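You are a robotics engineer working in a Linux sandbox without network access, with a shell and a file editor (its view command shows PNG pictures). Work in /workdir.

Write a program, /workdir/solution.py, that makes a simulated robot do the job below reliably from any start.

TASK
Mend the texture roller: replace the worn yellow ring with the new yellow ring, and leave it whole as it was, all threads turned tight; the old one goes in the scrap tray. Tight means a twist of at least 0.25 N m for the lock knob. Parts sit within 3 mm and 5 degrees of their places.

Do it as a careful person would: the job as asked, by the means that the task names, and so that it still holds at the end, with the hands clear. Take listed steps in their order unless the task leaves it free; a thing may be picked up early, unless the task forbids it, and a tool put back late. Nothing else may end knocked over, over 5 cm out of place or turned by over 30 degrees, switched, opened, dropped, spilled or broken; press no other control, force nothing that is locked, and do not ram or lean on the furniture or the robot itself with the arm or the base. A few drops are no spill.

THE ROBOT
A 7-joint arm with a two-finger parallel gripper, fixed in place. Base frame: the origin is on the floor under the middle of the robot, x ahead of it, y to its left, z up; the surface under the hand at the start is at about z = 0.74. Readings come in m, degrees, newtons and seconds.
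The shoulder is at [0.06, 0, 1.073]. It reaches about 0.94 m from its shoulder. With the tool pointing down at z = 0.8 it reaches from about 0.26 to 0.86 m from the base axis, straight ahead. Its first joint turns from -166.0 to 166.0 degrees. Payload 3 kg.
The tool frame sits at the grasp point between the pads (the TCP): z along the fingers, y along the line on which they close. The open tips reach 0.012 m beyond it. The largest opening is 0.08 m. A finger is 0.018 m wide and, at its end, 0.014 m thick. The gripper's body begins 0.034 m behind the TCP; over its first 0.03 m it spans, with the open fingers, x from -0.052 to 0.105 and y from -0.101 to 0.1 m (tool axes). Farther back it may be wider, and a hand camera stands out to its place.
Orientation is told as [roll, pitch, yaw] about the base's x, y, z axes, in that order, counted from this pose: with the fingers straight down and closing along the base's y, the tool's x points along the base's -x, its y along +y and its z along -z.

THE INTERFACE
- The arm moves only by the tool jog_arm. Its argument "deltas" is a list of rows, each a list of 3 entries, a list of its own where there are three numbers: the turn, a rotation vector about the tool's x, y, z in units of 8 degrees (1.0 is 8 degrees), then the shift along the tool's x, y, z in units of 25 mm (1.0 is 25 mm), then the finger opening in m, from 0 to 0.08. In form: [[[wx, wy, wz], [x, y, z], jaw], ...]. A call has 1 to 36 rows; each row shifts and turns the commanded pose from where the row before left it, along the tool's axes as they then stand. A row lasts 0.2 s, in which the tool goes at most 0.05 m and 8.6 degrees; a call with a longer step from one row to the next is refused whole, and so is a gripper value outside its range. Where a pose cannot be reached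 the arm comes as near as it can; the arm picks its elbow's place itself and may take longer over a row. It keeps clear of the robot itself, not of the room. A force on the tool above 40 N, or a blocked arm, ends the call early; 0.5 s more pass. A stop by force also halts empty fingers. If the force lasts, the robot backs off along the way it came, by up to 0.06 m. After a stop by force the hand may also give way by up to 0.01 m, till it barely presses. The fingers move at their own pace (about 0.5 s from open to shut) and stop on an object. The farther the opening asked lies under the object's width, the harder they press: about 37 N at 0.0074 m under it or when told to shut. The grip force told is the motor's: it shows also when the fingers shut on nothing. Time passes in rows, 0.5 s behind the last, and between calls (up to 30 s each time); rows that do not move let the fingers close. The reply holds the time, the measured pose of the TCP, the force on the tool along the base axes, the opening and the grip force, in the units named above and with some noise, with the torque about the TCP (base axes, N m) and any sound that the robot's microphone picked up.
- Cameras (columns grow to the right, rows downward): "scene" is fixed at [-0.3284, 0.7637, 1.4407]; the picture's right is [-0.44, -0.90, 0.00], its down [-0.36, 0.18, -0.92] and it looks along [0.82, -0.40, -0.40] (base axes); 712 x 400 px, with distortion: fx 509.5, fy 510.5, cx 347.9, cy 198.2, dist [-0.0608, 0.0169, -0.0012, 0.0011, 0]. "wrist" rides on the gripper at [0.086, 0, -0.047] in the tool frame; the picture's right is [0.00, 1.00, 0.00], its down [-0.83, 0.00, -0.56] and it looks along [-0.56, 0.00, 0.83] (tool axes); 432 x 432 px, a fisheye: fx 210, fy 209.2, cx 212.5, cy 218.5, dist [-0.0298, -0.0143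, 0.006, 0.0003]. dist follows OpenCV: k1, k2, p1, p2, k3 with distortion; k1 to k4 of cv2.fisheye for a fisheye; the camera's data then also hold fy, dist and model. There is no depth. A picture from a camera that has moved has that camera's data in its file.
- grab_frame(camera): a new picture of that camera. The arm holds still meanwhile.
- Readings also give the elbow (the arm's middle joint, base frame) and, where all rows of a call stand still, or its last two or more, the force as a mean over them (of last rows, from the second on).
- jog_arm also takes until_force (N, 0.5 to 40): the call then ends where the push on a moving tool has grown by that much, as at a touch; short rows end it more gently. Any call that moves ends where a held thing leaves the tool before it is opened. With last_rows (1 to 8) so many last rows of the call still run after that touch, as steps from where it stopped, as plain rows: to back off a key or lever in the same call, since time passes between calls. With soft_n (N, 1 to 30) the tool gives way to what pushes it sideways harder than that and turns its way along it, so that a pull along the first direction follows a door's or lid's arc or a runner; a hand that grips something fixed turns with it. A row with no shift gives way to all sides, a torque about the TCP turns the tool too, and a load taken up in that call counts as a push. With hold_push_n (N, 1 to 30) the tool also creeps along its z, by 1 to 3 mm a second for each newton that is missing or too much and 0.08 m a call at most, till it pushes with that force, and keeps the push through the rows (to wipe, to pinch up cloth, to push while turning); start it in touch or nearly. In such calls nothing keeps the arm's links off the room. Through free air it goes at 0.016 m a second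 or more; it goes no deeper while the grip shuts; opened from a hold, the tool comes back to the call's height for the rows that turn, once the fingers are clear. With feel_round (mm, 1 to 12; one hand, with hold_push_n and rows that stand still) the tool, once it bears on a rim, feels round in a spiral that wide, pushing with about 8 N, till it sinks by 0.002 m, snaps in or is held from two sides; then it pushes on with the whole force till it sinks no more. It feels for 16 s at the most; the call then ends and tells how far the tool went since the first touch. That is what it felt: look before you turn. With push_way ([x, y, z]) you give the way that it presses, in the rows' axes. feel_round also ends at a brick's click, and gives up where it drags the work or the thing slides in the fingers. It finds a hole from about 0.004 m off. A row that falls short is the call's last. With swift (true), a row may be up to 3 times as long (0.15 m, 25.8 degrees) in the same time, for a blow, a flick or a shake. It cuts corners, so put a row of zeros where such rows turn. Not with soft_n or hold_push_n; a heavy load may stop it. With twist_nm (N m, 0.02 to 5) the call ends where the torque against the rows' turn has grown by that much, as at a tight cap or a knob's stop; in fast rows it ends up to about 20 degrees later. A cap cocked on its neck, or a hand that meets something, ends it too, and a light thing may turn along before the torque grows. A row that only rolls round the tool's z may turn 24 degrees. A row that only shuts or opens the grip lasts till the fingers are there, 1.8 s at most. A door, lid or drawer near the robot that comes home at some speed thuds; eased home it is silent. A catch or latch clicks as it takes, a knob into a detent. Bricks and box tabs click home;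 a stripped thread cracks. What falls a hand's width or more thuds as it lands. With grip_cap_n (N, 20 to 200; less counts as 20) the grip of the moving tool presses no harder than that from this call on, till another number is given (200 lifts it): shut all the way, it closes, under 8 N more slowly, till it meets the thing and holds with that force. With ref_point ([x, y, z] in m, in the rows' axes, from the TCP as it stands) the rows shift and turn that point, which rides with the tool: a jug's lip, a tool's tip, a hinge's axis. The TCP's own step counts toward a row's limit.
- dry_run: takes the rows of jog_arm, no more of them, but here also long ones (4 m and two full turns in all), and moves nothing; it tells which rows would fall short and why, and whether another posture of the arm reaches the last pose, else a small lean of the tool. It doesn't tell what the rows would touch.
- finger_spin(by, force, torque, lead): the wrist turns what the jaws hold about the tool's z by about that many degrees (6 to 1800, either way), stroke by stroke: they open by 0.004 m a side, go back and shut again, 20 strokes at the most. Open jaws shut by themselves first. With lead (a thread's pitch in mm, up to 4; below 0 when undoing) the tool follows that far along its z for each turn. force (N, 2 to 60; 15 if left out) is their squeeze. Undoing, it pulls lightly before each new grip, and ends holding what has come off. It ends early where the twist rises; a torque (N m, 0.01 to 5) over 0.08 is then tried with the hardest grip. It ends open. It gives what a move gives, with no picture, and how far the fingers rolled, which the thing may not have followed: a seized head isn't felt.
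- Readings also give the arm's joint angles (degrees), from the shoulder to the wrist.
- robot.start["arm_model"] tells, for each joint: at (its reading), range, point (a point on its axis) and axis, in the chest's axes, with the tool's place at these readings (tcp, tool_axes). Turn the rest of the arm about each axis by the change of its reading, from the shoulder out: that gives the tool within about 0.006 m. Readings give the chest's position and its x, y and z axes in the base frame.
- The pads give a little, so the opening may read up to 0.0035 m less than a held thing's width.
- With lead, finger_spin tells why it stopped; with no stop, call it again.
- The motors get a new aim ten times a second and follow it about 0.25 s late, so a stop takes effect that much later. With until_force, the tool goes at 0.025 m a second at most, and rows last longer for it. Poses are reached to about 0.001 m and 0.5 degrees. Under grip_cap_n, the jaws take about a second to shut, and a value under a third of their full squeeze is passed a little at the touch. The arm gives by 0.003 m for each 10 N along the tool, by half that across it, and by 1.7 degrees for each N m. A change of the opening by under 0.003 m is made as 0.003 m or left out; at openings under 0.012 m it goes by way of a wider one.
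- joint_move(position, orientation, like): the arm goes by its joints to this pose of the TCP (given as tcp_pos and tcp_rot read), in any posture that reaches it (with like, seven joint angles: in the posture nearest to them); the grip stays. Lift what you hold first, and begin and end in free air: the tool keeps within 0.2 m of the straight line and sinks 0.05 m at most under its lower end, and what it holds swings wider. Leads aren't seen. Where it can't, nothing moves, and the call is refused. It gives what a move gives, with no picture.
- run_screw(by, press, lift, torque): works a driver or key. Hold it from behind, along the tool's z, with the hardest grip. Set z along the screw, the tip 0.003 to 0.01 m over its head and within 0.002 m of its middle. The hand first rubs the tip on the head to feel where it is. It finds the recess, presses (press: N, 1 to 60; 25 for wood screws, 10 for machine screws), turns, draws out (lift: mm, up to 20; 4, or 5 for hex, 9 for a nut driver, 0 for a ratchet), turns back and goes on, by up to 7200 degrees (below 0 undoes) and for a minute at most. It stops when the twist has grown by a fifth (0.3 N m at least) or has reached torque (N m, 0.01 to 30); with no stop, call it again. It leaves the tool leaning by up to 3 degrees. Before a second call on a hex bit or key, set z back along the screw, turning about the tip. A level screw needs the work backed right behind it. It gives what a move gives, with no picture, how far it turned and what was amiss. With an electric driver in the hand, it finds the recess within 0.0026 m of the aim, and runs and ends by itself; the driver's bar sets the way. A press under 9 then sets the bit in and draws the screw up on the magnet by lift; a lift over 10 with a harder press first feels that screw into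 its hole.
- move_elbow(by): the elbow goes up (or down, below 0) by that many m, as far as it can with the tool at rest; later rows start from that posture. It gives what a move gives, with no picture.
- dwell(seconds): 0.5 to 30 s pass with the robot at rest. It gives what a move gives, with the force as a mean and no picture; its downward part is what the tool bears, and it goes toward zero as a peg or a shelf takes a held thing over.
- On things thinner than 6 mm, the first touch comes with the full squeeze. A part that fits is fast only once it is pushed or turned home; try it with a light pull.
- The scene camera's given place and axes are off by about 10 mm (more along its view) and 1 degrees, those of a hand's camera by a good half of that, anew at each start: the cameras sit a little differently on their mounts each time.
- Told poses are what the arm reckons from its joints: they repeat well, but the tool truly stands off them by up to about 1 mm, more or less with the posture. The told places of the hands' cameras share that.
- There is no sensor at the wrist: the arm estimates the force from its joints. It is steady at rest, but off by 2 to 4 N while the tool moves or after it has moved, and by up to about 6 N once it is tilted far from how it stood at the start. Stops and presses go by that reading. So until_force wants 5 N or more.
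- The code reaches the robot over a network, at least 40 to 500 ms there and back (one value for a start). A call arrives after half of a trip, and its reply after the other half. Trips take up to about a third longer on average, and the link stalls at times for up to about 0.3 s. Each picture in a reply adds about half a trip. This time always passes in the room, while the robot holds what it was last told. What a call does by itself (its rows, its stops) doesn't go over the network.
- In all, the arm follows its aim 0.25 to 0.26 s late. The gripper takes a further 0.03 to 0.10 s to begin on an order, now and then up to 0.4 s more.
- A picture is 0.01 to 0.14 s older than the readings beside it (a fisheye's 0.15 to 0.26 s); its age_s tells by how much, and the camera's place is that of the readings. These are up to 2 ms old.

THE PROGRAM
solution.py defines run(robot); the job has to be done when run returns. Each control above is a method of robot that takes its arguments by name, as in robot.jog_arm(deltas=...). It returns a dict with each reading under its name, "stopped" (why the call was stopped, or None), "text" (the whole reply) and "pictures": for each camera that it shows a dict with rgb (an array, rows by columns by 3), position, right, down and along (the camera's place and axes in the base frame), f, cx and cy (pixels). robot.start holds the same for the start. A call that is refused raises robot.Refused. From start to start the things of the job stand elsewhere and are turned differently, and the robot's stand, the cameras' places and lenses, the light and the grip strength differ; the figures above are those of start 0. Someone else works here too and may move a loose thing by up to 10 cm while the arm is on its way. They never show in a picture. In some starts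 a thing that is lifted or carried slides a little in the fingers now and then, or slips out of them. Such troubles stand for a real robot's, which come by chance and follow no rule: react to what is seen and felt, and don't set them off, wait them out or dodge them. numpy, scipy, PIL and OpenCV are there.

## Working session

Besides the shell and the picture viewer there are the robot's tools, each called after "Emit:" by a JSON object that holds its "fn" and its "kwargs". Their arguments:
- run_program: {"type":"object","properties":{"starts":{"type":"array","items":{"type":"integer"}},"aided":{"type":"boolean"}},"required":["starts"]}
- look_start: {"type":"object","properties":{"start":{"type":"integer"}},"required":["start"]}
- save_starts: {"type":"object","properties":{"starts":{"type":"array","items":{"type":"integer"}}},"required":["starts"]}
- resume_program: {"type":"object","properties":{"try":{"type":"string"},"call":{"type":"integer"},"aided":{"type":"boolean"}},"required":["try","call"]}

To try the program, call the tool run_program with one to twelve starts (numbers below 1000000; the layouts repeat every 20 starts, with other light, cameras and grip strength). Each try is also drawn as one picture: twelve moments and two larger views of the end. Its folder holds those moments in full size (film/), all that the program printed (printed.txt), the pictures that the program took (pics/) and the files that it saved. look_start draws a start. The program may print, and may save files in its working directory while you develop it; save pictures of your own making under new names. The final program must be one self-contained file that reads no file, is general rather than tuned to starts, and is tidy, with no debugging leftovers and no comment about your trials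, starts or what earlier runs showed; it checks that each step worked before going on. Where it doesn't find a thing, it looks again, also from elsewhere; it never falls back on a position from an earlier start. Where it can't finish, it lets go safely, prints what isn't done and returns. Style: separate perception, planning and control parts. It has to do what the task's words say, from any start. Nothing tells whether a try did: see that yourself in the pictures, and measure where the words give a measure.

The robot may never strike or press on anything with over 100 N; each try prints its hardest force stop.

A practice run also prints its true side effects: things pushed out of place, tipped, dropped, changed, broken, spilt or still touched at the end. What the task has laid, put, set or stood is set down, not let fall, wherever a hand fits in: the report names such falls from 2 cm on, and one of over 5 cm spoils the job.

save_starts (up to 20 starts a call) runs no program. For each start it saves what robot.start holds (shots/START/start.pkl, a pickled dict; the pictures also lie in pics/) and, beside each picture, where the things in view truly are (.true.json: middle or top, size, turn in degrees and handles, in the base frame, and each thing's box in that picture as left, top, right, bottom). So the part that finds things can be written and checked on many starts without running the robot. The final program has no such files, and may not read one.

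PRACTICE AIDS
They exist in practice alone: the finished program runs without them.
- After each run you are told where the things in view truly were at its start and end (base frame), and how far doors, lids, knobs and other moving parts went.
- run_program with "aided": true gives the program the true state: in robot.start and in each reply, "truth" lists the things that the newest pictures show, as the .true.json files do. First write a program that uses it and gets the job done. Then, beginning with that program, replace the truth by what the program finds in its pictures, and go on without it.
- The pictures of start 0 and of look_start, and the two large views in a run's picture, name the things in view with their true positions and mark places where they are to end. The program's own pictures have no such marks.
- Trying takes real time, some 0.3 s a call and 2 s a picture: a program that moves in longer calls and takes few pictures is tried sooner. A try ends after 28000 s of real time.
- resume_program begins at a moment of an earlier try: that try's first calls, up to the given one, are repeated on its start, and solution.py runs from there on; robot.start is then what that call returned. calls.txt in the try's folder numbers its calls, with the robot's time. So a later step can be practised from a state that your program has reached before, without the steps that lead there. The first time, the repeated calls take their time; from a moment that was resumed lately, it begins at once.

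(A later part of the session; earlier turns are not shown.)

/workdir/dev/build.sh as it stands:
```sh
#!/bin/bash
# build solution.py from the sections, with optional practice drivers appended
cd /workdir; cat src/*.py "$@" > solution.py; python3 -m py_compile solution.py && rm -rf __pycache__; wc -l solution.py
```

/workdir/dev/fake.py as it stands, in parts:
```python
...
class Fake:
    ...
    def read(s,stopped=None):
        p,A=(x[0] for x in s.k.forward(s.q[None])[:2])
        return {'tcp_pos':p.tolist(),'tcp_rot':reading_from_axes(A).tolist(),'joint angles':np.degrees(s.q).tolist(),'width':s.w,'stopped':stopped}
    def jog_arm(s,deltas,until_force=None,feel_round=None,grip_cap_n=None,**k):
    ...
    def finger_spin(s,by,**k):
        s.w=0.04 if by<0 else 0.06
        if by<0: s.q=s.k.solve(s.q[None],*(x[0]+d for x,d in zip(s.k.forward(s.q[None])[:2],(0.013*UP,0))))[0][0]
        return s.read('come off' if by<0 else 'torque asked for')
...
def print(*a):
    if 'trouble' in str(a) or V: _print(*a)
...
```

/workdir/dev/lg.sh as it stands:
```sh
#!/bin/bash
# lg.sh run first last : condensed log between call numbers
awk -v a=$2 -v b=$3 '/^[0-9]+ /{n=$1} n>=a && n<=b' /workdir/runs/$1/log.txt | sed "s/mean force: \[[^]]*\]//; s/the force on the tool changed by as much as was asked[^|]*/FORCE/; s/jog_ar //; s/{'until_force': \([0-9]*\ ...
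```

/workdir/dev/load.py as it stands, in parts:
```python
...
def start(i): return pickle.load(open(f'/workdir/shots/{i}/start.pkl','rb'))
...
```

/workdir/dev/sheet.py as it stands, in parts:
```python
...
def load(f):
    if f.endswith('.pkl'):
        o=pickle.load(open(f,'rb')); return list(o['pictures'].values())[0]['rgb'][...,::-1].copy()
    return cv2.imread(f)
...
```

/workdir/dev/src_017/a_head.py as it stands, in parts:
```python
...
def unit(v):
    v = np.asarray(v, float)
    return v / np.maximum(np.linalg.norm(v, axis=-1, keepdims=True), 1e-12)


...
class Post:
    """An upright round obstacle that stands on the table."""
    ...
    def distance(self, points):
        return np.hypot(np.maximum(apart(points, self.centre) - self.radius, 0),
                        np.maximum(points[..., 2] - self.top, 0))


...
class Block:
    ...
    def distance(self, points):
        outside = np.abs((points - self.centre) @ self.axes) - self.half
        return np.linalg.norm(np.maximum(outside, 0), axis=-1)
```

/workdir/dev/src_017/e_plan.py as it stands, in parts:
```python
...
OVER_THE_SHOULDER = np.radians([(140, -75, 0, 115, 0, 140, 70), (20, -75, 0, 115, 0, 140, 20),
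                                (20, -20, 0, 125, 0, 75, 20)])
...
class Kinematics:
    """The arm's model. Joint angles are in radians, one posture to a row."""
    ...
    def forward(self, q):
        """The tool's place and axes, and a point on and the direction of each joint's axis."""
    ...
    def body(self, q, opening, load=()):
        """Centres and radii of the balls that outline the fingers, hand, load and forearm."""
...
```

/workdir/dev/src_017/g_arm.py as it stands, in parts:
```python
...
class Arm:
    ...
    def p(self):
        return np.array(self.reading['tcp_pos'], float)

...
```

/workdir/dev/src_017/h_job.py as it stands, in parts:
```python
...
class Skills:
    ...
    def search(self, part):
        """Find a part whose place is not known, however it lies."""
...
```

View /workdir/runs/019_start214/film.png

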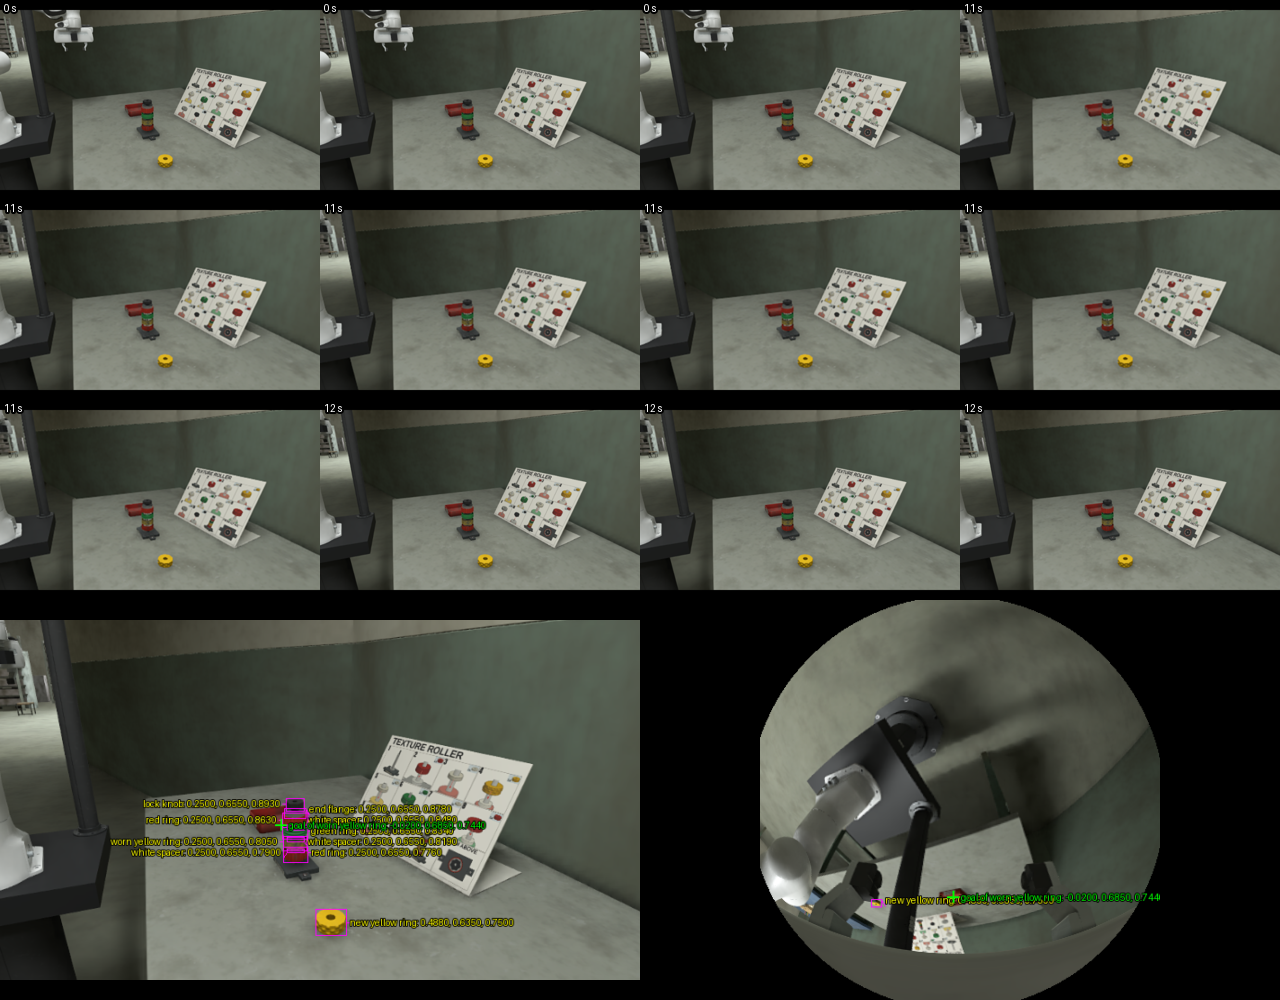

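```bash
cd /workdir && cat > /tmp/tm.py <<'EOF'
exec(open('/workdir/dev/load.py').read())
K=Kinematics(start(0)); pole=Post(np.array([-0.17,0.165,0]),0.02,2)
for q in ([117,-41,56,133,34,77,91],[121,-39,56,133,32,74,95],[116,-44,58,133,37,77,90],[79,-65,62,107,57,107,76]):
    q=np.radians(q); W=np.linspace(q,OVER_THE_SHOULDER[0],11); p,A,pts,ax=K.forward(W); c,r=K.body(W,0.08)
    d=p[-1]-p[0]; dev=np.linalg.norm(np.cross(p-p[0],unit(d)),axis=1)
    print('mast',(pole.distance(c)-r).min(1).round(2),'dev',dev.max().round(3),'tilt',np.degrees(np.arccos(-A[:,2,2])).round(),'z',p[:,2].round(2))
    print('   to shoulder',(np.linalg.norm(c-K.shoulder,axis=-1)-r).min(1).round(2))
EOF
python3 /tmp/tm.py; grep -rn "REFUSED" runs/0*/log.txt | cut -c1-200 | head; dev/lg.sh 019_start221 262 292 230; ls runs/018* -d
```

```text
mast [0.18 0.18 0.17 0.15 0.13 0.11 0.11 0.1  0.1  0.13 0.17] dev 0.077 tilt [1. 3. 4. 6. 7. 7. 7. 7. 5. 3. 0.] z [1.1  1.14 1.18 1.22 1.26 1.29 1.32 1.35 1.36 1.37 1.37]
   to shoulder [0.31 0.31 0.32 0.32 0.31 0.3  0.29 0.29 0.28 0.29 0.29]
mast [0.2  0.19 0.18 0.16 0.14 0.12 0.1  0.1  0.1  0.13 0.17] dev 0.081 tilt [1. 3. 5. 7. 8. 8. 8. 7. 6. 3. 0.] z [1.1  1.14 1.18 1.22 1.26 1.29 1.32 1.35 1.36 1.37 1.37]
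   to shoulder [0.31 0.31 0.32 0.32 0.32 0.31 0.3  0.29 0.29 0.29 0.29]
mast [0.2  0.19 0.18 0.16 0.14 0.13 0.12 0.11 0.11 0.13 0.17] dev 0.077 tilt [0. 2. 4. 6. 7. 8. 8. 7. 5. 3. 0.] z [1.1  1.14 1.18 1.22 1.26 1.29 1.32 1.35 1.36 1.37 1.37]
   to shoulder [0.31 0.31 0.32 0.32 0.31 0.31 0.29 0.29 0.28 0.29 0.29]
mast [0.24 0.24 0.23 0.21 0.2  0.19 0.18 0.17 0.16 0.16 0.17] dev 0.096 tilt [ 1.  3.  6.  8.  9. 10.  9.  8.  6.  4.  0.] z [1.19 1.22 1.26 1.29 1.32 1.34 1.36 1.38 1.38 1.38 1.37]
   to shoulder [0.34 0.34 0.34 0.34 0.34 0.34 0.33 0.32 0.3  0.3  0.29]
runs/009_start1/log.txt:307:232 joint_move REFUSED it found no way there; nothing moved
runs/009_start1/log.txt:425:310 joint_move REFUSED it found no way there; nothing moved
runs/009_start1/log.txt:458:329 joint_move REFUSED it found no way there; nothing moved
runs/010_start5/log.txt:202:139 joint_move REFUSED it found no way there; nothing moved
runs/010_start5/log.txt:208:140 joint_move REFUSED it found no way there; nothing moved
runs/010_start5/log.txt:214:141 joint_move REFUSED it found no way there; nothing moved
runs/010_start5/log.txt:220:142 joint_move REFUSED it found no way there; nothing moved
runs/010_start5/log.txt:226:143 joint_move REFUSED it found no way there; nothing moved
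runs/010_start5/log.txt:232:144 joint_move REFUSED it found no way there; nothing moved
runs/010_start5/log.txt:238:145 joint_move REFUSED it found no way there; nothing moved
262 PICTURE [ 44.  40.  29. 108. -28.  40. -76.]
     fit_disc confirm black 0.21 moved [-4.1  0.4  0. ] tilt 180.0 lock knob err [-4.4  1.2  0. ] tilt 0 
263 15 uf6 t753 [0.2596,0.598,0.7558] [-0.2,-0.1,165.4] F [2.2,-1.2,2.4] w 0.0622   
264 1 {'grip_cap_n': 40} t754 [0.2597,0.5979,0.7558] [-0.2,-0.1,165.4] F [2.3,-1.2,2.5] w 0.0394   
     plan bring [-29.632  -0.1  ] cost 1.51 [0.3   0.756 0.911] [ 72.  60.   0.  49.   0.  72. -78.]
     plan bring [-44.632  -0.1  ] cost 1.51 [0.3   0.756 0.911] [ 72.  60.   0.  49.   0.  71. -63.]
     plan bring [-14.632  -0.1  ] cost 1.52 [0.3   0.756 0.911] [ 72.  60.   0.  49.   0.  72. -93.]
     plan bring [-59.632  -0.1  ] cost 1.53 [0.3   0.756 0.911] [ 72.  60.   0.  49.   0.  71. -48.]
     plan bring [ 0.368 -0.1  ] cost 1.54 [0.3   0.756 0.911] [  72.   60.    0.   49.    0.   72. -108.]
     plan bring [-74.632  -0.1  ] cost 1.55 [0.3   0.756 0.911] [ 72.  60.   0.  49.   0.  71. -33.]
     plan bring [15.368 -0.1  ] cost 1.57 [0.3   0.756 0.911] [  72.   60.    0.   48.    0.   72. -123.]
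     plan bring [-89.632  -0.1  ] cost 1.58 [0.3   0.756 0.911] [ 72.  60.   0.  49.   0.  71. -18.]
     plan bring [30.368 -0.1  ] cost 1.61 [0.3   0.756 0.911] [  72.   60.    0.   48.    0.   72. -138.]
     plan bring [-104.632   -0.1  ] cost 1.62 [0.3   0.756 0.911] [72. 60. -0. 49.  0. 71. -3.]
     low_route None 
     low_route None 
     low_route [0.26  0.598 0.816] [0.259 0.6   0.816] [0.251 0.639 0.936] [0.222 0.776 0.936] 
265 13  t759 [0.2216,0.7757,0.9357] [-0.1,0.0,165.4] F [1.3,-0.6,1.9] w 0.0394   
267 PICTURE [ 65.  61.  29.  47. -26.  76. -79.]
     fit_disc look_at_hold black 0.41 moved [-0.7  0.2 -0.3] tilt 0.7 lock knob err [-3.   1.9 -0.7] tilt 0 
     blend [-0.3 -0.   0. ] lock knob err [-1.5  1.5  0.1] tilt 0 
     find_stud [-0.11 -0.02  0.  ] 
268 4  t767 [0.2984,0.756,0.9168] [-0.2,-0.1,165.4] F [1.5,-1.0,1.6] w 0.0393   
269 1  t768 [0.3,0.7553,0.9177] [-0.2,-0.1,165.4] F [1.0,-1.0,0.8] w 0.0393   
270 17 uf6 t771 [0.2991,0.7555,0.9077] [-0.1,-0.1,165.5] F [-0.6,-2.1,-1.3] w 0.0393 stopped in row 12: FORCE
271 finger 0 {'by': 540.0,'lead': 1.5,'force': 25,'torque': 0.5} t794 [0.3072,0.7691,0.924] [-1.8,-0.1,155.3] F [2.8,1.2,2.6] w 0.0131 the grip shut on nothing |fingers rolled: 190.0|strokes: 2 [ 63.  67.  25.  38. -24.  77. -77.]
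## turn the lock knob tight
     plan grip [-30.   0.] cost 2.08 [0.3   0.756 0.899] [ 61.  63.  23.  49. -22.  72. -70.]
272 1  t795 [0.3072,0.7688,0.9236] [-1.7,-0.1,155.4] F [1.1,-0.4,1.8] w 0.0644   
273 1  t796 [0.3071,0.7687,0.9397] [-1.7,-0.1,155.4] F [0.3,-1.7,1.4] w 0.0644   
274 1  t797 [0.2998,0.7559,0.9393] [0.3,0.2,150.2] F [0.9,-0.2,1.1] w 0.0644   
275 10 uf8 t800 [0.2995,0.7551,0.9018] [0.3,0.1,150.3] F [1.4,-0.1,2.5] w 0.0644   
276 finger 0 {'by': 900.0,'lead': 1.5,'force': 25,'torque': 0.5} t809 [0.3049,0.7637,0.9023] [0.2,-0.1,150.3] F [1.5,0.6,1.7] w 0.0291 the jaws are shut,and hold nothing |fingers rolled: 0.0|strokes: 0 [ 63.  68.  24.  38. -23.  7
##   trouble: the lock knob is not on its stud
## look for the lock knob
     plan looks_down [ 0.3 35.   0. ] cost 0.21 [0.262 0.764 1.022] [ 75.  49.  13.  58. -47.  75. -84.]
277 2  t812 [0.3055,0.7638,0.9394] [0.3,-0.2,150.3] F [1.3,0.2,1.2] w 0.0289  heard: thud 
278 7  t814 [0.262,0.7642,1.0215] [0.1,35.1,-179.7] F [0.8,0.6,1.6] w 0.0796   
280 PICTURE [ 77.  49.  10.  58. -44.  75. -84.]
     spot_part lock knob: ['[0.6261 0.9359 0.75  ] tilt 0 lock knob err [-6.9 -2.1  0. ] tilt 180','[0.6315 0.9389 0.75  ] tilt 180 lock knob err [-1.5  0.9  0. ] tilt 180'] (12s)
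     plan looks_down [ 0.142 35.     0.   ] cost 0.15 [0.488 0.708 0.842] [ 62.  64.   3.  57. -45.  51. -90.]
281 13  t831 [0.4887,0.7077,0.8444] [-0.1,35.2,-179.9] F [0.2,-0.1,2.4] w 0.0796   
283 PICTURE [ 61.  64.   5.  57. -47.  52. -90.]
     plan looks_down [ 0.142 35.     0.   ] cost 0.01 [0.475 0.716 0.842] [ 62.  65.   5.  55. -47.  53. -89.]
284 4  t834 [0.4882,0.7081,0.9402] [0.1,35.0,-179.7] F [1.3,-0.4,0.9] w 0.0796   
285 5  t835 [0.476,0.7166,0.8436] [0.0,35.1,-179.9] F [1.1,-0.7,2.5] w 0.0796   
287 PICTURE [ 62.  65.   5.  55. -47.  53. -90.]
     plan looks_down [75.142 35.     0.   ] cost 0.69 [0.451 0.707 0.842] [  30.   63.   37.   81.  -52.   16. -168.]
288 4  t838 [0.4764,0.7161,0.941] [0.1,35.1,-179.8] F [1.7,1.8,1.4] w 0.0796   
289 15  t842 [0.4524,0.7069,0.8435] [0.0,35.0,-104.9] F [1.4,-0.1,1.8] w 0.0796   
291 PICTURE [  32.   62.   34.   81.  -48.   15. -170.]
     fit_disc pin_down black 0.49 moved [ 4.5  0.4 -5.1] tilt 6.8 lock knob err [-2.4 -1.7 -5.1] tilt 180 (6s)
     fit_disc pin_down black 0.46 moved [ 4.2  4.2 -3.6] tilt 10.7 lock knob err [-5.7 -6.9 -0.6] tilt 180 (5s)
     fit_disc pin_down black 0.49 moved [ 3.4  4.7 -3.6] tilt 8.4 lock knob err [-3.5 -3.4 -3.6] tilt 180 (4s)
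     fit_disc pin_down black 0.47 moved [-0.4  1.6 -0.2] tilt 175.0 lock knob err [-1.4 -0.5 -0.2] tilt 180 (4s)
     fit_disc pin_down black 0.44 moved [ 3.3  6.8 -3.6] tilt 171.8 lock knob err [-3.6 -4.3  3.3] tilt 180 (5s)
     fit_disc pin_down black 0.47 moved [ 1.6  4.8 -4.2] tilt 10.4 lock knob err [-5.4 -6.3 -1.1] tilt 180 (5s)
     fit_disc pin_down black 0.47 moved [ 1.6  5.  -4.3] tilt 10.4 lock knob err [-5.3 -6.1 -1.2] tilt 180 (5s)
     fit_disc pin_down black 0.45 moved [ 3.7  4.6 -4.3] tilt 172.1 lock knob err [-3.2 -3.5  2.6] tilt 180 (6s)
     fit_disc pin_down black 0.44 moved [ 2.9  6.1 -3. ] tilt 171.1 lock knob err [-4.  -5.   3.9] tilt 180 (5s)
     fit_disc pin_down black 0.47 moved [ 2.2  5.7 -5. ] tilt 9.9 lock knob err [-4.7 -5.4 -1.9] tilt 180 (5s)
     fit_disc pin_down black 0.46 moved [ 4.   4.  -3.4] tilt 10.9 lock knob err [-5.9 -7.1 -0.4] tilt 180 (5s)
     fit_disc pin_down black 0.43 moved [ 3.3  7.5 -5.5] tilt 117.2 lock knob err [-6.6 -9.6  6.8] tilt 180 (5s)
     fit_disc pin_down black 0.47 moved [1.  1.2 5. ] tilt 174.9 lock knob err [-1.4 -0.6 -0.1] tilt 180 (4s)
     pin_down lock knob False None (68s)
     spot_part lock knob: ['[0.6226 0.934  0.7599] tilt 107 lock knob err [-10.4  -4.    9.9] tilt 180','[0.621  0.9331 0.7617] tilt 107 lock knob err [-12.   -4.9  11.7] tilt 180','[0.621  0.9331 0.7616] tilt 107 lock knob err [-
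     plan looks_down [45.1 35.   0. ] cost 0.51 [0.208 0.535 1.022] [  65.   -3.    9.  139.  -51.   20. -107.]
292 4  t875 [0.4519,0.7063,0.9402] [0.0,34.8,-104.9] F [0.5,-0.2,1.7] w 0.0796   
runs/018_start214
runs/018_start234
```

```bash
cd /workdir && ls runs/019_start221/film | head -30; grep -h "finger" runs/019_start2*/log.txt | grep "'by': 540" | cut -c1-250; grep -n "540" -B3 runs/019_start201/log.txt | cut -c1-200; sed -n '268,278p' runs/019_start221/calls.txt | cut -c1-600
```

```text
00_0s.png
01_18s.png
02_120s.png
03_258s.png
04_320s.png
05_379s.png
06_474s.png
07_562s.png
08_698s.png
09_836s.png
10_1135s.png
11_1268s.png
251 finger 0 {'by': 540.0, 'lead': 1.5, 'force': 25, 'torque': 0.5} t814 [0.2992, 0.7552, 0.9043] [0.6, 0.6, -15.6] F [-0.9, 0.2, 1.1] w 0.0601  mean force: [-0.87, 0.27, 1.11]|fingers rolled: 540.0|strokes: 4 [72. 59.  1. 51. -1. 69. 88.]
242 finger 0 {'by': 540.0, 'lead': 1.5, 'force': 25, 'torque': 0.5} t721 [0.2502, 0.7548, 0.9048] [0.4, -0.1, -15.6] F [-0.3, 0.4, 0.3] w 0.0606  mean force: [-0.13, 0.52, 0.24]|fingers rolled: 540.0|strokes: 4 [77. 54. -2. 60.  2. 66. 91.]
266 finger 0 {'by': 540.0, 'lead': 1.5, 'force': 25, 'torque': 0.5} t810 [0.2991, 0.6555, 0.9056] [0.2, 0.2, -45.3] F [0.1, -1.2, 0.6] w 0.0605  mean force: [-0.06, -1.1, 0.8]|fingers rolled: 540.0|strokes: 4 [ 75.  36.  -6.  91.   5.  52. 113.]
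271 finger 0 {'by': 540.0, 'lead': 1.5, 'force': 25, 'torque': 0.5} t794 [0.3072, 0.7691, 0.924] [-1.8, -0.1, 155.3] F [2.8, 1.2, 2.6] w 0.0131 the grip shut on nothing mean force: [3.29, 3.07, 2.94]|fingers rolled: 190.0|strokes: 2 [ 63.  67.  25.  
315 finger 0 {'by': 540.0, 'lead': 1.5, 'force': 25, 'torque': 0.5} t904 [0.3497, 0.6546, 0.9043] [0.1, -0.6, -30.4] F [0.1, 0.4, -0.9] w 0.0604  mean force: [0.13, 0.63, -1.05]|fingers rolled: 540.0|strokes: 4 [66. 40.  0. 85. -1. 55. 97.]
273 finger 0 {'by': 540.0, 'lead': 1.5, 'force': 25, 'torque': 0.5} t840 [0.2991, 0.7049, 0.9056] [-0.6, -0.1, -30.0] F [-0.7, -0.6, 0.6] w 0.0587  mean force: [-0.7, -0.45, 0.45]|fingers rolled: 540.0|strokes: 4 [ 72.  46.  -1.  74.   1.  61. 101.]
247 finger 0 {'by': 540.0, 'lead': 1.5, 'force': 25, 'torque': 0.5} t771 [0.2496, 0.655, 0.9055] [0.2, 0.4, -45.0] F [1.8, -0.6, 0.2] w 0.0587  mean force: [1.72, -0.72, 0.15]|fingers rolled: 540.0|strokes: 4 [ 74.  34.  -1.  96.   1.  50. 118.]
502-248 jog_ar 1  t775 [0.3003, 0.756, 0.9162] [0.0, -0.4, 164.9] F [-0.5, -0.3, -0.7] w 0.0394   
503-249 jog_ar 16 {'until_force': 6} t778 [0.3001, 0.7561, 0.909] [0.1, -0.4, 164.9] F [-0.7, -1.4, 0.0] w 0.0394 stopped in row 12: the force on the tool changed by as much as was asked; the commande
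504-250 jog_ar 4 {'hold_push_n': 8, 'feel_round': 5} t783 [0.2995, 0.7552, 0.9061] [0.2, -0.6, 164.9] F [0.0, -0.3, 1.6] w 0.0394 stopped in row 4: it sank and bears again, or is held from two sides; 
505:251 finger 0 {'by': 540.0, 'lead': 1.5, 'force': 25, 'torque': 0.5} t814 [0.2992, 0.7552, 0.9043] [0.6, 0.6, -15.6] F [-0.9, 0.2, 1.1] w 0.0601  mean force: [-0.87, 0.27, 1.11]|fingers rolled: 540
268 766.9 s jog_arm
269 767.7 s jog_arm
270 770.9 s jog_arm
271 794.1 s finger_spin
272 795.4 s jog_arm
273 796.5 s jog_arm
274 797.3 s jog_arm
275 800.0 s jog_arm
276 809.3 s finger_spin
277 811.8 s jog_arm
278 814.1 s jog_arm
```

```bash
cd /workdir && for f in runs/01[3-9]_*/log.txt; do grep -B1 "finger 0 {'by': 540" $f | grep -v "^--" | python3 -c "
import sys,re,numpy as np
L=sys.stdin.read().strip().split('\n')
for a,b in zip(L[::2],L[1::2]):
    g=lambda l:np.array(eval(re.search(r' t\d+ (\[.*?\])',l).group(1)))
    try: print('$f'[5:17],((g(b)-g(a))*1e3).round(1),b.split(' w ')[1][:150])
    except Exception as e: pass
"; done
```

```text
013_start18/ [-0.4  0.9 -2.2] 0.06  mean force: [-1.64, -2.87, 0.95]|fingers rolled: 540.0|strokes: 4 [ 31.  23. -28. 116.  16.  44. 114.]
013_start2/l [ 0.2 -0.2 -2.4] 0.0586  mean force: [1.31, 1.58, 0.65]|fingers rolled: 540.0|strokes: 5 [ 34.  31.  32. 106. -22.  49. -44.]
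013_start4/l [-0.4 -0.5 -2.1] 0.0604  mean force: [2.17, 0.0, -1.81]|fingers rolled: 540.0|strokes: 4 [-34.  23. -31. 117.  17.  43.  60.]
013_start5/l [ 1.2 -1.2 -2.7] 0.0592  mean force: [0.86, 0.08, 0.26]|fingers rolled: 540.0|strokes: 4 [ 70.  40.  -6.  86.   4.  54. 109.]
014_start100 [-0.2  0.1 -1.9] 0.0608  mean force: [0.55, -0.04, -1.09]|fingers rolled: 540.0|strokes: 4 [ 29.  49. -18.  71.  15.  62. 100.]
014_start101 [-0.1  0.  -2.7] 0.0587  mean force: [0.96, 1.45, -0.34]|fingers rolled: 540.0|strokes: 4 [72. 59.  1. 50. -1. 70. 88.]
014_start103 [ 0.3 -0.3 -2.1] 0.0608  mean force: [-0.5, 0.86, -0.85]|fingers rolled: 540.0|strokes: 5 [ 32.  32.  34. 105. -24.  50. -58.]
014_start106 [ 0.5  0.5 -1.9] 0.059  mean force: [-0.34, -0.06, 2.26]|fingers rolled: 540.0|strokes: 5 [-22.  12.  -0. 131.   0.  37. -52.]
014_start107 [-0.1 -2.9 -0.6] 0.0592  mean force: [-2.27, -1.26, -1.45]|fingers rolled: 540.0|strokes: 4 [ -4.  42. -16.  82.  13.  58.  67.]
014_start107 [-1.3  1.  -3.8] 0.0605  mean force: [0.44, 0.65, -0.28]|fingers rolled: 540.0|strokes: 4 [-12.  42.  -6.  82.   5.  57.  11.]
014_start108 [ 0.6 -1.3 -1.8] 0.0605  mean force: [-0.18, -0.59, -0.39]|fingers rolled: 540.0|strokes: 5 [  5.  29.  32. 109. -20.  49. -56.]
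014_start111 [-0.2  0.2 -2. ] 0.0597  mean force: [-0.42, 0.23, 1.07]|fingers rolled: 540.0|strokes: 4 [ 79.  55.  -6.  59.   5.  67. 104.]
014_start114 [-0.2  0.1 -3.8] 0.0607  mean force: [-0.31, -0.48, -2.09]|fingers rolled: 540.0|strokes: 4 [ 75.  34.  -1.  95.   0.  52. 104.]
014_start116 [ 0.1  0.9 -1.7] 0.0586  mean force: [0.78, 0.38, -0.48]|fingers rolled: 540.0|strokes: 4 [ 46.  35. -17.  96.  11.  51. 115.]
014_start117 [ 0.4  0.9 -2.3] 0.0605  mean force: [0.91, -0.7, 1.11]|fingers rolled: 540.0|strokes: 4 [68. 50. -0. 67.  0. 63. 98.]
015_start107 [ 0.2  0.3 -3.4] 0.06  mean force: [-0.82, 0.03, 1.11]|fingers rolled: 540.0|strokes: 4 [  2.  44. -24.  82.  20.  59.  93.]
015_start109 [ 0.   0.  -1.8] 0.0607  mean force: [-0.82, -2.02, 0.91]|fingers rolled: 540.0|strokes: 4 [ 63.  34. -26. 100.  19.  51. 118.]
015_start110 [ 1.2 -0.7 -2.8] 0.0588  mean force: [-1.61, -1.53, 1.93]|fingers rolled: 540.0|strokes: 4 [ 76.  46.  -6.  74.   4.  61. 100.]
015_start112 [-1.3 -0.3 -2.1] 0.0598  mean force: [-0.47, 0.33, -0.37]|fingers rolled: 540.0|strokes: 4 [-32.  35. -46. 107.  32.  51.  88.]
015_start113 [ 1.2 -1.4 -2.4] 0.0588  mean force: [0.73, -0.02, 0.78]|fingers rolled: 540.0|strokes: 4 [ 68.  37.   2.  90.  -2.  54. 116.]
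015_start115 [ 0.5  0.2 -1.9] 0.0605  mean force: [0.03, 3.23, 0.29]|stops so far: 1, the hardest at 43 N|fingers rolled: 540.0|strokes: 4 [-58.  61. -25.  51.  23.  72.  88.]
015_start119 [ 0.5 -1.4 -1.5] 0.0597  mean force: [1.34, 0.57, 0.59]|fingers rolled: 540.0|strokes: 4 [ 36.  40. -15.  86.  12.  55.  93.]
016_start201 [ 0.   0.6 -1.7] 0.0605  mean force: [0.99, -2.21, 0.1]|fingers rolled: 540.0|strokes: 4 [73. 60. -1. 48.  0. 72. 88.]
016_start202 [-0.1  0.2 -1.8] 0.0587  mean force: [-0.6, 0.3, -0.07]|fingers rolled: 540.0|strokes: 5 [ 36.  31.  29. 105. -20.  49. -30.]
016_start212 [ 0.1  0.9 -1.9] 0.0596  mean force: [2.04, -0.83, 0.16]|fingers rolled: 540.0|strokes: 4 [-49.  29. -26. 108.  17.  48.  36.]
016_start216 [ 0.1  0.3 -2.1] 0.0605  mean force: [-1.4, 0.87, 1.6]|fingers rolled: 540.0|strokes: 4 [ 47.  35. -18.  95.  13.  52.  99.]
019_start201 [-0.3  0.  -1.8] 0.0601  mean force: [-0.87, 0.27, 1.11]|fingers rolled: 540.0|strokes: 4 [72. 59.  1. 51. -1. 69. 88.]
019_start211 [ 1.2 -0.5 -2.2] 0.0606  mean force: [-0.13, 0.52, 0.24]|fingers rolled: 540.0|strokes: 4 [77. 54. -2. 60.  2. 66. 91.]
019_start213 [-0.3  0.3 -2. ] 0.0605  mean force: [-0.06, -1.1, 0.8]|fingers rolled: 540.0|strokes: 4 [ 75.  36.  -6.  91.   5.  52. 113.]
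019_start221 [ 8.1 13.6 16.3] 0.0131 the grip shut on nothing mean force: [3.29, 3.07, 2.94]|fingers rolled: 190.0|strokes: 2 [ 63.  67.  25.  38. -24.  77. -77.]
019_start225 [ 0.9 -0.6 -3.5] 0.0604  mean force: [0.13, 0.63, -1.05]|fingers rolled: 540.0|strokes: 4 [66. 40.  0. 85. -1. 55. 97.]
019_start230 [-0.7  0.6 -2.3] 0.0587  mean force: [-0.7, -0.45, 0.45]|fingers rolled: 540.0|strokes: 4 [ 72.  46.  -1.  74.   1.  61. 101.]
019_start234 [ 0.1 -0.1 -2.4] 0.0587  mean force: [1.72, -0.72, 0.15]|fingers rolled: 540.0|strokes: 4 [ 74.  34.  -1.  96.   1.  50. 118.]
```

```bash
cd /workdir && cat > dev/drv_probe.py <<'EOF'

import pickle
def run(robot):
    def show(tag):
        r=robot.grab_frame(camera='wrist'); cv2.imwrite(f'{tag}.png',r['pictures']['wrist']['rgb'][...,::-1])
        print(tag,[(t['centre'],t.get('tilt'),t.get('yaw')) for t in r['truth'] if t['name']=='lock knob'])
    s=robot.start; print(s['tcp_pos'],s['tcp_rot'],s['joint angles'])
    show('a')
    for k in range(3):
        r=robot.finger_spin(by=90,lead=1.5,force=25,torque=0.5); print(r['text'].replace('\n',' | ')); show(f'b{k}')
EOF
dev/build.sh dev/drv_probe.py; sed -n '1,3p;266,271p' runs/019_start221/calls.txt
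```

```text
1970 solution.py
1 1.6 s joint_move
2 6.7 s jog_arm
3 7.8 s dwell
266 760.0 s dwell
267 760.1 s grab_frame
268 766.9 s jog_arm
269 767.7 s jog_arm
270 770.9 s jog_arm
271 794.1 s finger_spin
```

Emit:
{"fn": "resume_program", "kwargs": {"try": "019_start221", "call": 270, "aided": true}}

```text
start 221: the program ran to its end; ended at 809 s after 7 calls; force stops 0; side effects: none; picture: runs/020_start221/film.png
truly, at the start (base frame, m): red ring middle [0.3, 0.755, 0.776], turned 0.0 degrees; white spacer middle [0.3, 0.755, 0.79], turned 0.0 degrees; new yellow ring middle [0.417, 0.71, 0.75], turned 29.0 degrees; white spacer middle [0.3, 0.755, 0.819], turned 0.0 degrees; green ring middle [0.3, 0.755, 0.834], turned 0.0 degrees; white spacer middle [0.3, 0.755, 0.848], turned 0.0 degrees; red ring middle [0.3, 0.755, 0.863], turned 0.0 degrees; end flange middle [0.3, 0.755, 0.878], turned 0.0 degrees; lock knob middle [0.3, 0.755, 0.893], turned 0.0 degrees; worn yellow ring middle [0.3, 0.755, 0.805], turned 0.0 degrees; scrap tray top [0.03, 0.785, 0.744], turned 0.0 degrees
truly, at the end (base frame, m): red ring middle [0.3, 0.755, 0.776], turned -1.0 degrees; white spacer middle [0.3, 0.755, 0.79], turned -1.0 degrees; new yellow ring middle [0.3, 0.755, 0.805], turned 46.0 degrees; white spacer middle [0.299, 0.755, 0.819], turned 43.0 degrees; green ring middle [0.3, 0.756, 0.834], turned 32.0 degrees; white spacer middle [0.3, 0.756, 0.848], turned -29.0 degrees; red ring middle [0.3, 0.756, 0.863], turned 15.0 degrees; end flange middle [0.3, 0.756, 0.878], turned -16.0 degrees; lock knob middle [0.3, 0.755, 0.901], turned 142.0 degrees; worn yellow ring middle [0.031, 0.787, 0.754], turned 164.0 degrees;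 scrap tray middle [0.03, 0.785, 0.757], turned 0.0 degrees; leaflet middle [0.345, 1.072, 0.873], turned -1.0 degrees
[0.299, 0.7552, 0.9078] [-0.1, -0.1, 165.5] [59.1, 62.7, 28.3, 48.7, -26.0, 73.3, -84.6]
a [([0.3, 0.755, 0.902], 0, 51.0)]
t: 778.1 | tcp_pos: [0.2999, 0.7555, 0.909] | tcp_rot: [0.0, 0.2, 75.3] | ft_force: [1.8, -0.6, 1.0] | mean force: [1.95, -0.72, 0.78] | ft_torque: [0.18, 0.23, -0.01] | width: 0.0605 | finger_force: 0.0 | joint angles: [64.8, 61.0, 16.0, 48.3, -14.7, 72.5, 1.9] | elbow: [0.1739, 0.294, 1.157] | chest position: [-0.0001, 0.0, 1.073] | chest axes: [[1.0, 0.0, 0.0], [0.0, 1.0, 0.0], [0.0, 0.0, 1.0]] | fingers rolled: 90.0 | strokes: 2
b0 [([0.3, 0.755, 0.902], 0, -38.0)]
t: 786.3 | tcp_pos: [0.3001, 0.7552, 0.9087] | tcp_rot: [0.0, 0.2, -14.7] | ft_force: [0.9, -0.3, 2.0] | mean force: [1.01, -0.38, 1.91] | ft_torque: [0.17, 0.1, 0.06] | width: 0.0605 | finger_force: 0.0 | joint angles: [70.6, 59.7, 3.5, 49.1, -2.9, 71.3, 88.0] | elbow: [0.1599, 0.298, 1.1609] | chest position: [-0.0001, 0.0, 1.073] | chest axes: [[1.0, 0.0, 0.0], [0.0, 1.0, 0.0], [0.0, 0.0, 1.0]] | fingers rolled: 90.0 | strokes: 2
b1 [([0.3, 0.755, 0.901], 0, -128.0)]
t: 809.2 | tcp_pos: [0.2998, 0.7552, 0.909] | tcp_rot: [0.0, 0.1, 15.2] | ft_force: [1.1, -0.3, 1.3] | mean force: [1.11, -0.23, 1.31] | ft_torque: [0.09, 0.27, -0.06] | width: 0.0605 | finger_force: 0.2 | joint angles: [68.7, 59.8, 7.4, 49.1, -6.7, 71.4, 59.4] | elbow: [0.1641, 0.2969, 1.1611] | chest position: [-0.0001, 0.0, 1.073] | chest axes: [[1.0, 0.0, 0.0], [0.0, 1.0, 0.0], [0.0, 0.0, 1.0]] | fingers rolled: 90.0 | strokes: 2
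b2 [([0.3, 0.755, 0.901], 0, 142.0)]
```

```bash
cd /workdir && cat > dev/drv_probe.py <<'EOF'

import pickle
def run(robot):
    def show(tag):
        r=robot.grab_frame(camera='wrist'); cv2.imwrite(f'{tag}.png',r['pictures']['wrist']['rgb'][...,::-1])
        print(tag,[(t['centre'],t.get('tilt'),t.get('yaw')) for t in r['truth'] if t['name']=='lock knob'])
    for k in range(1):
        r=robot.finger_spin(by=540,lead=1.5,force=25,torque=0.5); print(r['text'].replace('\n',' | ')); show(f'b{k}')
EOF
dev/build.sh dev/drv_probe.py
```

```text
1968 solution.py
```

Emit:
{"fn": "resume_program", "kwargs": {"try": "019_start221", "call": 270, "aided": true}}

```text
start 221: the program ran to its end; ended at 794 s after 2 calls; force stops 0; side effects: roll knob is still touched; picture: runs/021_start221/film.png
truly, at the start (base frame, m): red ring middle [0.3, 0.755, 0.776], turned 0.0 degrees; white spacer middle [0.3, 0.755, 0.79], turned 0.0 degrees; new yellow ring middle [0.417, 0.71, 0.75], turned 29.0 degrees; white spacer middle [0.3, 0.755, 0.819], turned 0.0 degrees; green ring middle [0.3, 0.755, 0.834], turned 0.0 degrees; white spacer middle [0.3, 0.755, 0.848], turned 0.0 degrees; red ring middle [0.3, 0.755, 0.863], turned 0.0 degrees; end flange middle [0.3, 0.755, 0.878], turned 0.0 degrees; lock knob middle [0.3, 0.755, 0.893], turned 0.0 degrees; worn yellow ring middle [0.3, 0.755, 0.805], turned 0.0 degrees; scrap tray top [0.03, 0.785, 0.744], turned 0.0 degrees
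truly, at the end (base frame, m): red ring middle [0.3, 0.755, 0.776], turned 0.0 degrees; white spacer middle [0.3, 0.755, 0.79], turned 0.0 degrees; new yellow ring middle [0.3, 0.755, 0.805], turned 46.0 degrees; white spacer middle [0.299, 0.755, 0.819], turned 43.0 degrees; green ring middle [0.3, 0.755, 0.834], turned 32.0 degrees; white spacer middle [0.3, 0.755, 0.848], turned -29.0 degrees; red ring middle [0.299, 0.755, 0.863], turned 16.0 degrees; end flange middle [0.299, 0.755, 0.878], turned -15.0 degrees; lock knob middle [0.309, 0.766, 0.903], turned 175.0 degrees; worn yellow ring middle [0.031, 0.787, 0.754], turned 164.0 degrees; scrap tray top [0.03, 0.785, 0.744], turned 0.0 degrees; leaflet middle [0.345, 1.072, 0.873], turned -1.0 degrees; scrap tray middle [0.03, 0.785, 0.757], turned 0.0 degrees
t: 794.1 | tcp_pos: [0.3071, 0.769, 0.924] | tcp_rot: [-1.8, -0.1, 155.3] | ft_force: [2.8, 1.2, 2.6] | mean force: [3.29, 3.07, 2.94] | ft_torque: [0.16, 0.23, 0.01] | width: 0.0131 | finger_force: 21.0 | joint angles: [62.9, 66.8, 25.0, 37.6, -23.6, 77.0, -77.1] | elbow: [0.175, 0.3009, 1.1289] | chest position: [-0.0001, 0.0, 1.073] | chest axes: [[1.0, 0.0, 0.0], [0.0, 1.0, 0.0], [0.0, 0.0, 1.0]] | fingers rolled: 190.0 | strokes: 2 | stopped: the grip shut on nothing
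b0 [([0.309, 0.766, 0.903], 84, 176.0)]
```

```bash
cd /workdir && ls runs/021_start221/film; cat > dev/drv_probe.py <<'EOF'

import pickle
def run(robot):
    def show(tag):
        r=robot.grab_frame(camera='wrist'); cv2.imwrite(f'{tag}.png',r['pictures']['wrist']['rgb'][...,::-1])
        print(tag,[(t['centre'],t.get('tilt'),t.get('yaw')) for t in r['truth'] if t['name']=='lock knob'])
    def say(r): print(r['t'],r['tcp_pos'],r['tcp_rot'],r['joint angles'],r['width'],r['ft_force'],r['stopped'])
    r=robot.finger_spin(by=185,lead=1.5,force=25,torque=0.5); say(r); show('b0')
    w=r['width']
    for k in range(3):
        r=robot.jog_arm(deltas=[[[0,0,-2.8],[0,0,0],w]]*3); say(r); show(f'c{k}')
EOF
dev/build.sh dev/drv_probe.py
```

```text
00_768s.png
01_768s.png
02_768s.png
03_768s.png
04_768s.png
05_768s.png
06_794s.png
07_794s.png
08_794s.png
09_794s.png
10_794s.png
11_794s.png
1971 solution.py
```

Emit:
{"fn": "resume_program", "kwargs": {"try": "019_start221", "call": 270, "aided": true}}

```text
start 221: the program ran to its end; ended at 784 s after 8 calls; force stops 0; side effects: none; picture: runs/022_start221/film.png
truly, at the start (base frame, m): red ring middle [0.3, 0.755, 0.776], turned 0.0 degrees; white spacer middle [0.3, 0.755, 0.79], turned 0.0 degrees; new yellow ring middle [0.417, 0.71, 0.75], turned 29.0 degrees; white spacer middle [0.3, 0.755, 0.819], turned 0.0 degrees; green ring middle [0.3, 0.755, 0.834], turned 0.0 degrees; white spacer middle [0.3, 0.755, 0.848], turned 0.0 degrees; red ring middle [0.3, 0.755, 0.863], turned 0.0 degrees; end flange middle [0.3, 0.755, 0.878], turned 0.0 degrees; lock knob middle [0.3, 0.755, 0.893], turned 0.0 degrees; worn yellow ring middle [0.3, 0.755, 0.805], turned 0.0 degrees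; scrap tray top [0.03, 0.785, 0.744], turned 0.0 degrees
truly, at the end (base frame, m): red ring middle [0.3, 0.755, 0.776], turned -1.0 degrees; white spacer middle [0.3, 0.755, 0.79], turned -1.0 degrees; new yellow ring middle [0.3, 0.755, 0.805], turned 46.0 degrees; white spacer middle [0.299, 0.755, 0.819], turned 43.0 degrees; green ring middle [0.3, 0.756, 0.834], turned 32.0 degrees; white spacer middle [0.3, 0.756, 0.848], turned -29.0 degrees; red ring middle [0.3, 0.756, 0.863], turned 15.0 degrees; end flange middle [0.3, 0.756, 0.878], turned -16.0 degrees; lock knob middle [0.298, 0.765, 0.899], turned -148.0 degrees; worn yellow ring middle [0.031, 0.787, 0.754], turned 164.0 degrees; scrap tray middle [0.03, 0.785, 0.757], turned 0.0 degrees; leaflet middle [0.345, 1.072, 0.873], turned -1.0 degrees
778.8 [0.3001, 0.7567, 0.9126] [-0.1, 0.1, -19.6] [70.8, 60.4, 3.2, 47.3, -2.8, 72.5, 92.9] 0.0605 [0.4, 1.0, 0.8] None
b0 [([0.298, 0.765, 0.899], 45, -148.0)]
780.3 [0.3007, 0.757, 0.9129] [-0.1, 0.1, 48.2] [66.6, 61.1, 12.3, 46.7, -11.3, 73.1, 27.8] 0.0605 [2.4, 0.1, 1.8] None
c0 [([0.298, 0.765, 0.899], 45, -148.0)]
781.8 [0.3004, 0.7567, 0.9123] [0.2, 0.1, 115.5] [62.7, 62.3, 21.0, 46.5, -19.2, 74.0, -37.1] 0.0605 [0.3, -0.2, 2.7] None
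c1 [([0.298, 0.765, 0.899], 45, -148.0)]
783.4 [0.301, 0.7569, 0.9121] [-0.1, -0.1, -177.6] [59.2, 63.5, 28.9, 46.6, -26.6, 74.7, -101.8] 0.0605 [2.3, 0.0, 1.3] None
c2 [([0.298, 0.765, 0.899], 45, -148.0)]
```

```bash
cd /workdir && for f in runs/01[3-9]_*/log.txt; do grep -B1 "finger 0 {'by': 540" $f | grep -c "uf\|until_force" | tr '\n' ' '; done; echo; cat > dev/drv_probe.py <<'EOF'

import pickle
def run(robot):
    def show(tag):
        r=robot.grab_frame(camera='wrist'); cv2.imwrite(f'{tag}.png',r['pictures']['wrist']['rgb'][...,::-1])
        print(tag,[(t['centre'],t.get('tilt'),t.get('yaw')) for t in r['truth'] if t['name']=='lock knob'])
    def say(r): print(r['t'],r['tcp_pos'],r['tcp_rot'],r['joint angles'][6],r['width'],r['ft_force'],r['ft_torque'],r['stopped'])
    for k in range(4):
        r=robot.jog_arm(deltas=[[[0,0,0.75],[0,0,0],0.0]]*8,hold_push_n=8); say(r); show(f'c{k}')
    r=robot.jog_arm(deltas=[[[0,0,0],[0,0,-0.04],0.0]]*8,until_force=8); say(r); show('d')
    r=robot.finger_spin(by=540,lead=1.5,force=25,torque=0.5); say(r); show('b0')
EOF
dev/build.sh dev/drv_probe.py
```

```text
0 1 0 0 1 0 0 0 1 0 0 0 0 0 0 0 0 0 0 0 0 0 0 0 1 1 0 0 0 0 0 1 0 1 0 0 0 1 0 0 1 0 0 0 0 0 
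1971 solution.py
```

Emit:
{"fn": "resume_program", "kwargs": {"try": "019_start221", "call": 270, "aided": true}}

```text
start 221: the program ran to its end; ended at 823 s after 12 calls; force stops 0; side effects: none; picture: runs/023_start221/film.png
truly, at the start (base frame, m): red ring middle [0.3, 0.755, 0.776], turned 0.0 degrees; white spacer middle [0.3, 0.755, 0.79], turned 0.0 degrees; new yellow ring middle [0.417, 0.71, 0.75], turned 29.0 degrees; white spacer middle [0.3, 0.755, 0.819], turned 0.0 degrees; green ring middle [0.3, 0.755, 0.834], turned 0.0 degrees; white spacer middle [0.3, 0.755, 0.848], turned 0.0 degrees; red ring middle [0.3, 0.755, 0.863], turned 0.0 degrees; end flange middle [0.3, 0.755, 0.878], turned 0.0 degrees; lock knob middle [0.3, 0.755, 0.893], turned 0.0 degrees; worn yellow ring middle [0.3, 0.755, 0.805], turned 0.0 degrees; scrap tray top [0.03, 0.785, 0.744], turned 0.0 degrees
truly, at the end (base frame, m): red ring middle [0.3, 0.755, 0.776], turned -1.0 degrees; white spacer middle [0.3, 0.755, 0.79], turned -1.0 degrees; new yellow ring middle [0.3, 0.755, 0.805], turned 46.0 degrees; white spacer middle [0.299, 0.755, 0.819], turned 43.0 degrees; green ring middle [0.3, 0.756, 0.834], turned 32.0 degrees; white spacer middle [0.3, 0.756, 0.848], turned -29.0 degrees; red ring middle [0.3, 0.756, 0.863], turned 15.0 degrees; end flange middle [0.3, 0.756, 0.878], turned -16.0 degrees; lock knob middle [0.3, 0.755, 0.899], turned 40.0 degrees; worn yellow ring middle [0.031, 0.787, 0.754], turned 164.0 degrees; scrap tray middle [0.03, 0.785, 0.757], turned 0.0 degrees; leaflet middle [0.345, 1.072, 0.873], turned -1.0 degrees
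773.1 [0.2994, 0.7555, 0.9077] [0.0, 0.0, 117.6] -38.6 0.0393 [-2.7, -4.8, 6.6] [0.1, 0.17, 0.14] None
c0 [([0.3, 0.755, 0.902], 0, 4.0)]
775.7 [0.2998, 0.7556, 0.9073] [0.0, -0.1, 69.4] 7.6 0.0393 [0.3, -1.9, 6.2] [0.0, 0.19, 0.03] None
c1 [([0.3, 0.755, 0.901], 0, -44.0)]
778.2 [0.3001, 0.7553, 0.9072] [0.1, -0.1, 21.3] 53.7 0.0393 [0.0, -2.4, 7.7] [0.0, 0.18, 0.06] None
c2 [([0.3, 0.755, 0.901], 0, -92.0)]
780.7 [0.3001, 0.755, 0.9073] [0.0, 0.0, -26.7] 99.5 0.0393 [-1.5, -6.0, 8.4] [0.12, -0.02, 0.05] None
c3 [([0.3, 0.755, 0.901], 0, -140.0)]
782.1 [0.3001, 0.755, 0.9073] [0.0, 0.1, -26.6] 99.5 0.0393 [-0.4, -0.3, 3.1] [0.19, -0.06, 0.02] stopped in row 2: the force on the tool changed by as much as was asked; the commanded pose now lies on the row's line, as far along as the tool got
d [([0.3, 0.755, 0.901], 0, -140.0)]
822.5 [0.3001, 0.7552, 0.9046] [0.6, 0.2, -27.1] 99.2 0.0605 [2.0, 0.5, 0.6] [0.05, 0.2, 0.05] None
b0 [([0.3, 0.755, 0.899], 0, 40.0)]
```

```bash
cd /workdir && cat > dev/drv_probe.py <<'EOF'

import pickle
def run(robot):
    def show(tag):
        r=robot.grab_frame(camera='wrist'); cv2.imwrite(f'{tag}.png',r['pictures']['wrist']['rgb'][...,::-1])
        print(tag,[(t['centre'],t.get('tilt'),t.get('yaw')) for t in r['truth'] if t['name']=='lock knob'])
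    def say(r): print(r['t'],r['tcp_pos'],r['tcp_rot'],r['joint angles'][2::4],r['width'],r['ft_force'],r['ft_torque'],r['stopped'],[l for l in r['text'].split('\n') if 'heard' in l])
    for k,a in enumerate((-70,85,85,85)):
        r=robot.jog_arm(deltas=[[[0,0,a/8/12],[0,0,0],0.0]]*12,hold_push_n=8,soft_n=6,ref_point=[0.002,0,0]); say(r); show(f'c{k}')
    r=robot.finger_spin(by=270,lead=1.5,force=25,torque=0.5); say(r); show('b0')
EOF
dev/build.sh dev/drv_probe.py
```

```text
1970 solution.py
```

Emit:
{"fn": "resume_program", "kwargs": {"try": "019_start221", "call": 270, "aided": true}}

```text
start 221: the program ran to its end; ended at 812 s after 10 calls; force stops 0; side effects: none; picture: runs/024_start221/film.png
truly, at the start (base frame, m): red ring middle [0.3, 0.755, 0.776], turned 0.0 degrees; white spacer middle [0.3, 0.755, 0.79], turned 0.0 degrees; new yellow ring middle [0.417, 0.71, 0.75], turned 29.0 degrees; white spacer middle [0.3, 0.755, 0.819], turned 0.0 degrees; green ring middle [0.3, 0.755, 0.834], turned 0.0 degrees; white spacer middle [0.3, 0.755, 0.848], turned 0.0 degrees; red ring middle [0.3, 0.755, 0.863], turned 0.0 degrees; end flange middle [0.3, 0.755, 0.878], turned 0.0 degrees; lock knob middle [0.3, 0.755, 0.893], turned 0.0 degrees; worn yellow ring middle [0.3, 0.755, 0.805], turned 0.0 degrees; scrap tray top [0.03, 0.785, 0.744], turned 0.0 degrees
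truly, at the end (base frame, m): red ring middle [0.3, 0.755, 0.776], turned -1.0 degrees; white spacer middle [0.3, 0.755, 0.79], turned -1.0 degrees; new yellow ring middle [0.3, 0.755, 0.805], turned 46.0 degrees; white spacer middle [0.299, 0.755, 0.819], turned 43.0 degrees; green ring middle [0.3, 0.756, 0.834], turned 32.0 degrees; white spacer middle [0.3, 0.756, 0.848], turned -29.0 degrees; red ring middle [0.3, 0.756, 0.863], turned 15.0 degrees; end flange middle [0.3, 0.756, 0.878], turned -16.0 degrees; lock knob middle [0.3, 0.755, 0.9], turned -41.0 degrees; worn yellow ring middle [0.031, 0.787, 0.754], turned 164.0 degrees; scrap tray top [0.03, 0.785, 0.744], turned 0.0 degrees; scrap tray middle [0.03, 0.785, 0.757], turned 0.0 degrees; leaflet middle [0.345, 1.072, 0.873], turned -1.0 degrees
773.9 [0.2997, 0.7547, 0.9077] [-0.3, 0.3, -124.6] [36.2, -152.3] 0.0393 [-1.2, -2.9, 7.8] [0.34, 0.16, -0.02] None []
c0 [([0.3, 0.755, 0.902], 0, 122.0)]
777.2 [0.2994, 0.7552, 0.9074] [-0.1, -0.1, 150.7] [25.1, -70.8] 0.0393 [-2.3, -4.3, 6.1] [0.09, 0.25, 0.03] None []
c1 [([0.3, 0.755, 0.901], 0, 38.0)]
780.5 [0.2999, 0.7555, 0.907] [0.1, 0.0, 65.9] [13.5, 10.6] 0.0393 [-3.3, -1.3, 7.2] [0.03, 0.11, 0.14] None []
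c2 [([0.3, 0.755, 0.901], 0, -47.0)]
783.9 [0.3001, 0.755, 0.9067] [0.2, 0.3, -19.3] [1.5, 92.0] 0.0393 [-2.3, 3.6, 9.5] [0.09, 0.29, 0.04] None []
c3 [([0.3, 0.755, 0.901], 0, -132.0)]
812.1 [0.2992, 0.7559, 0.9048] [0.6, 0.4, 70.7] [13.4, 5.4] 0.0604 [1.4, 0.3, 2.0] [0.11, 0.24, 0.01] None []
b0 [([0.3, 0.755, 0.9], 0, -41.0)]
```

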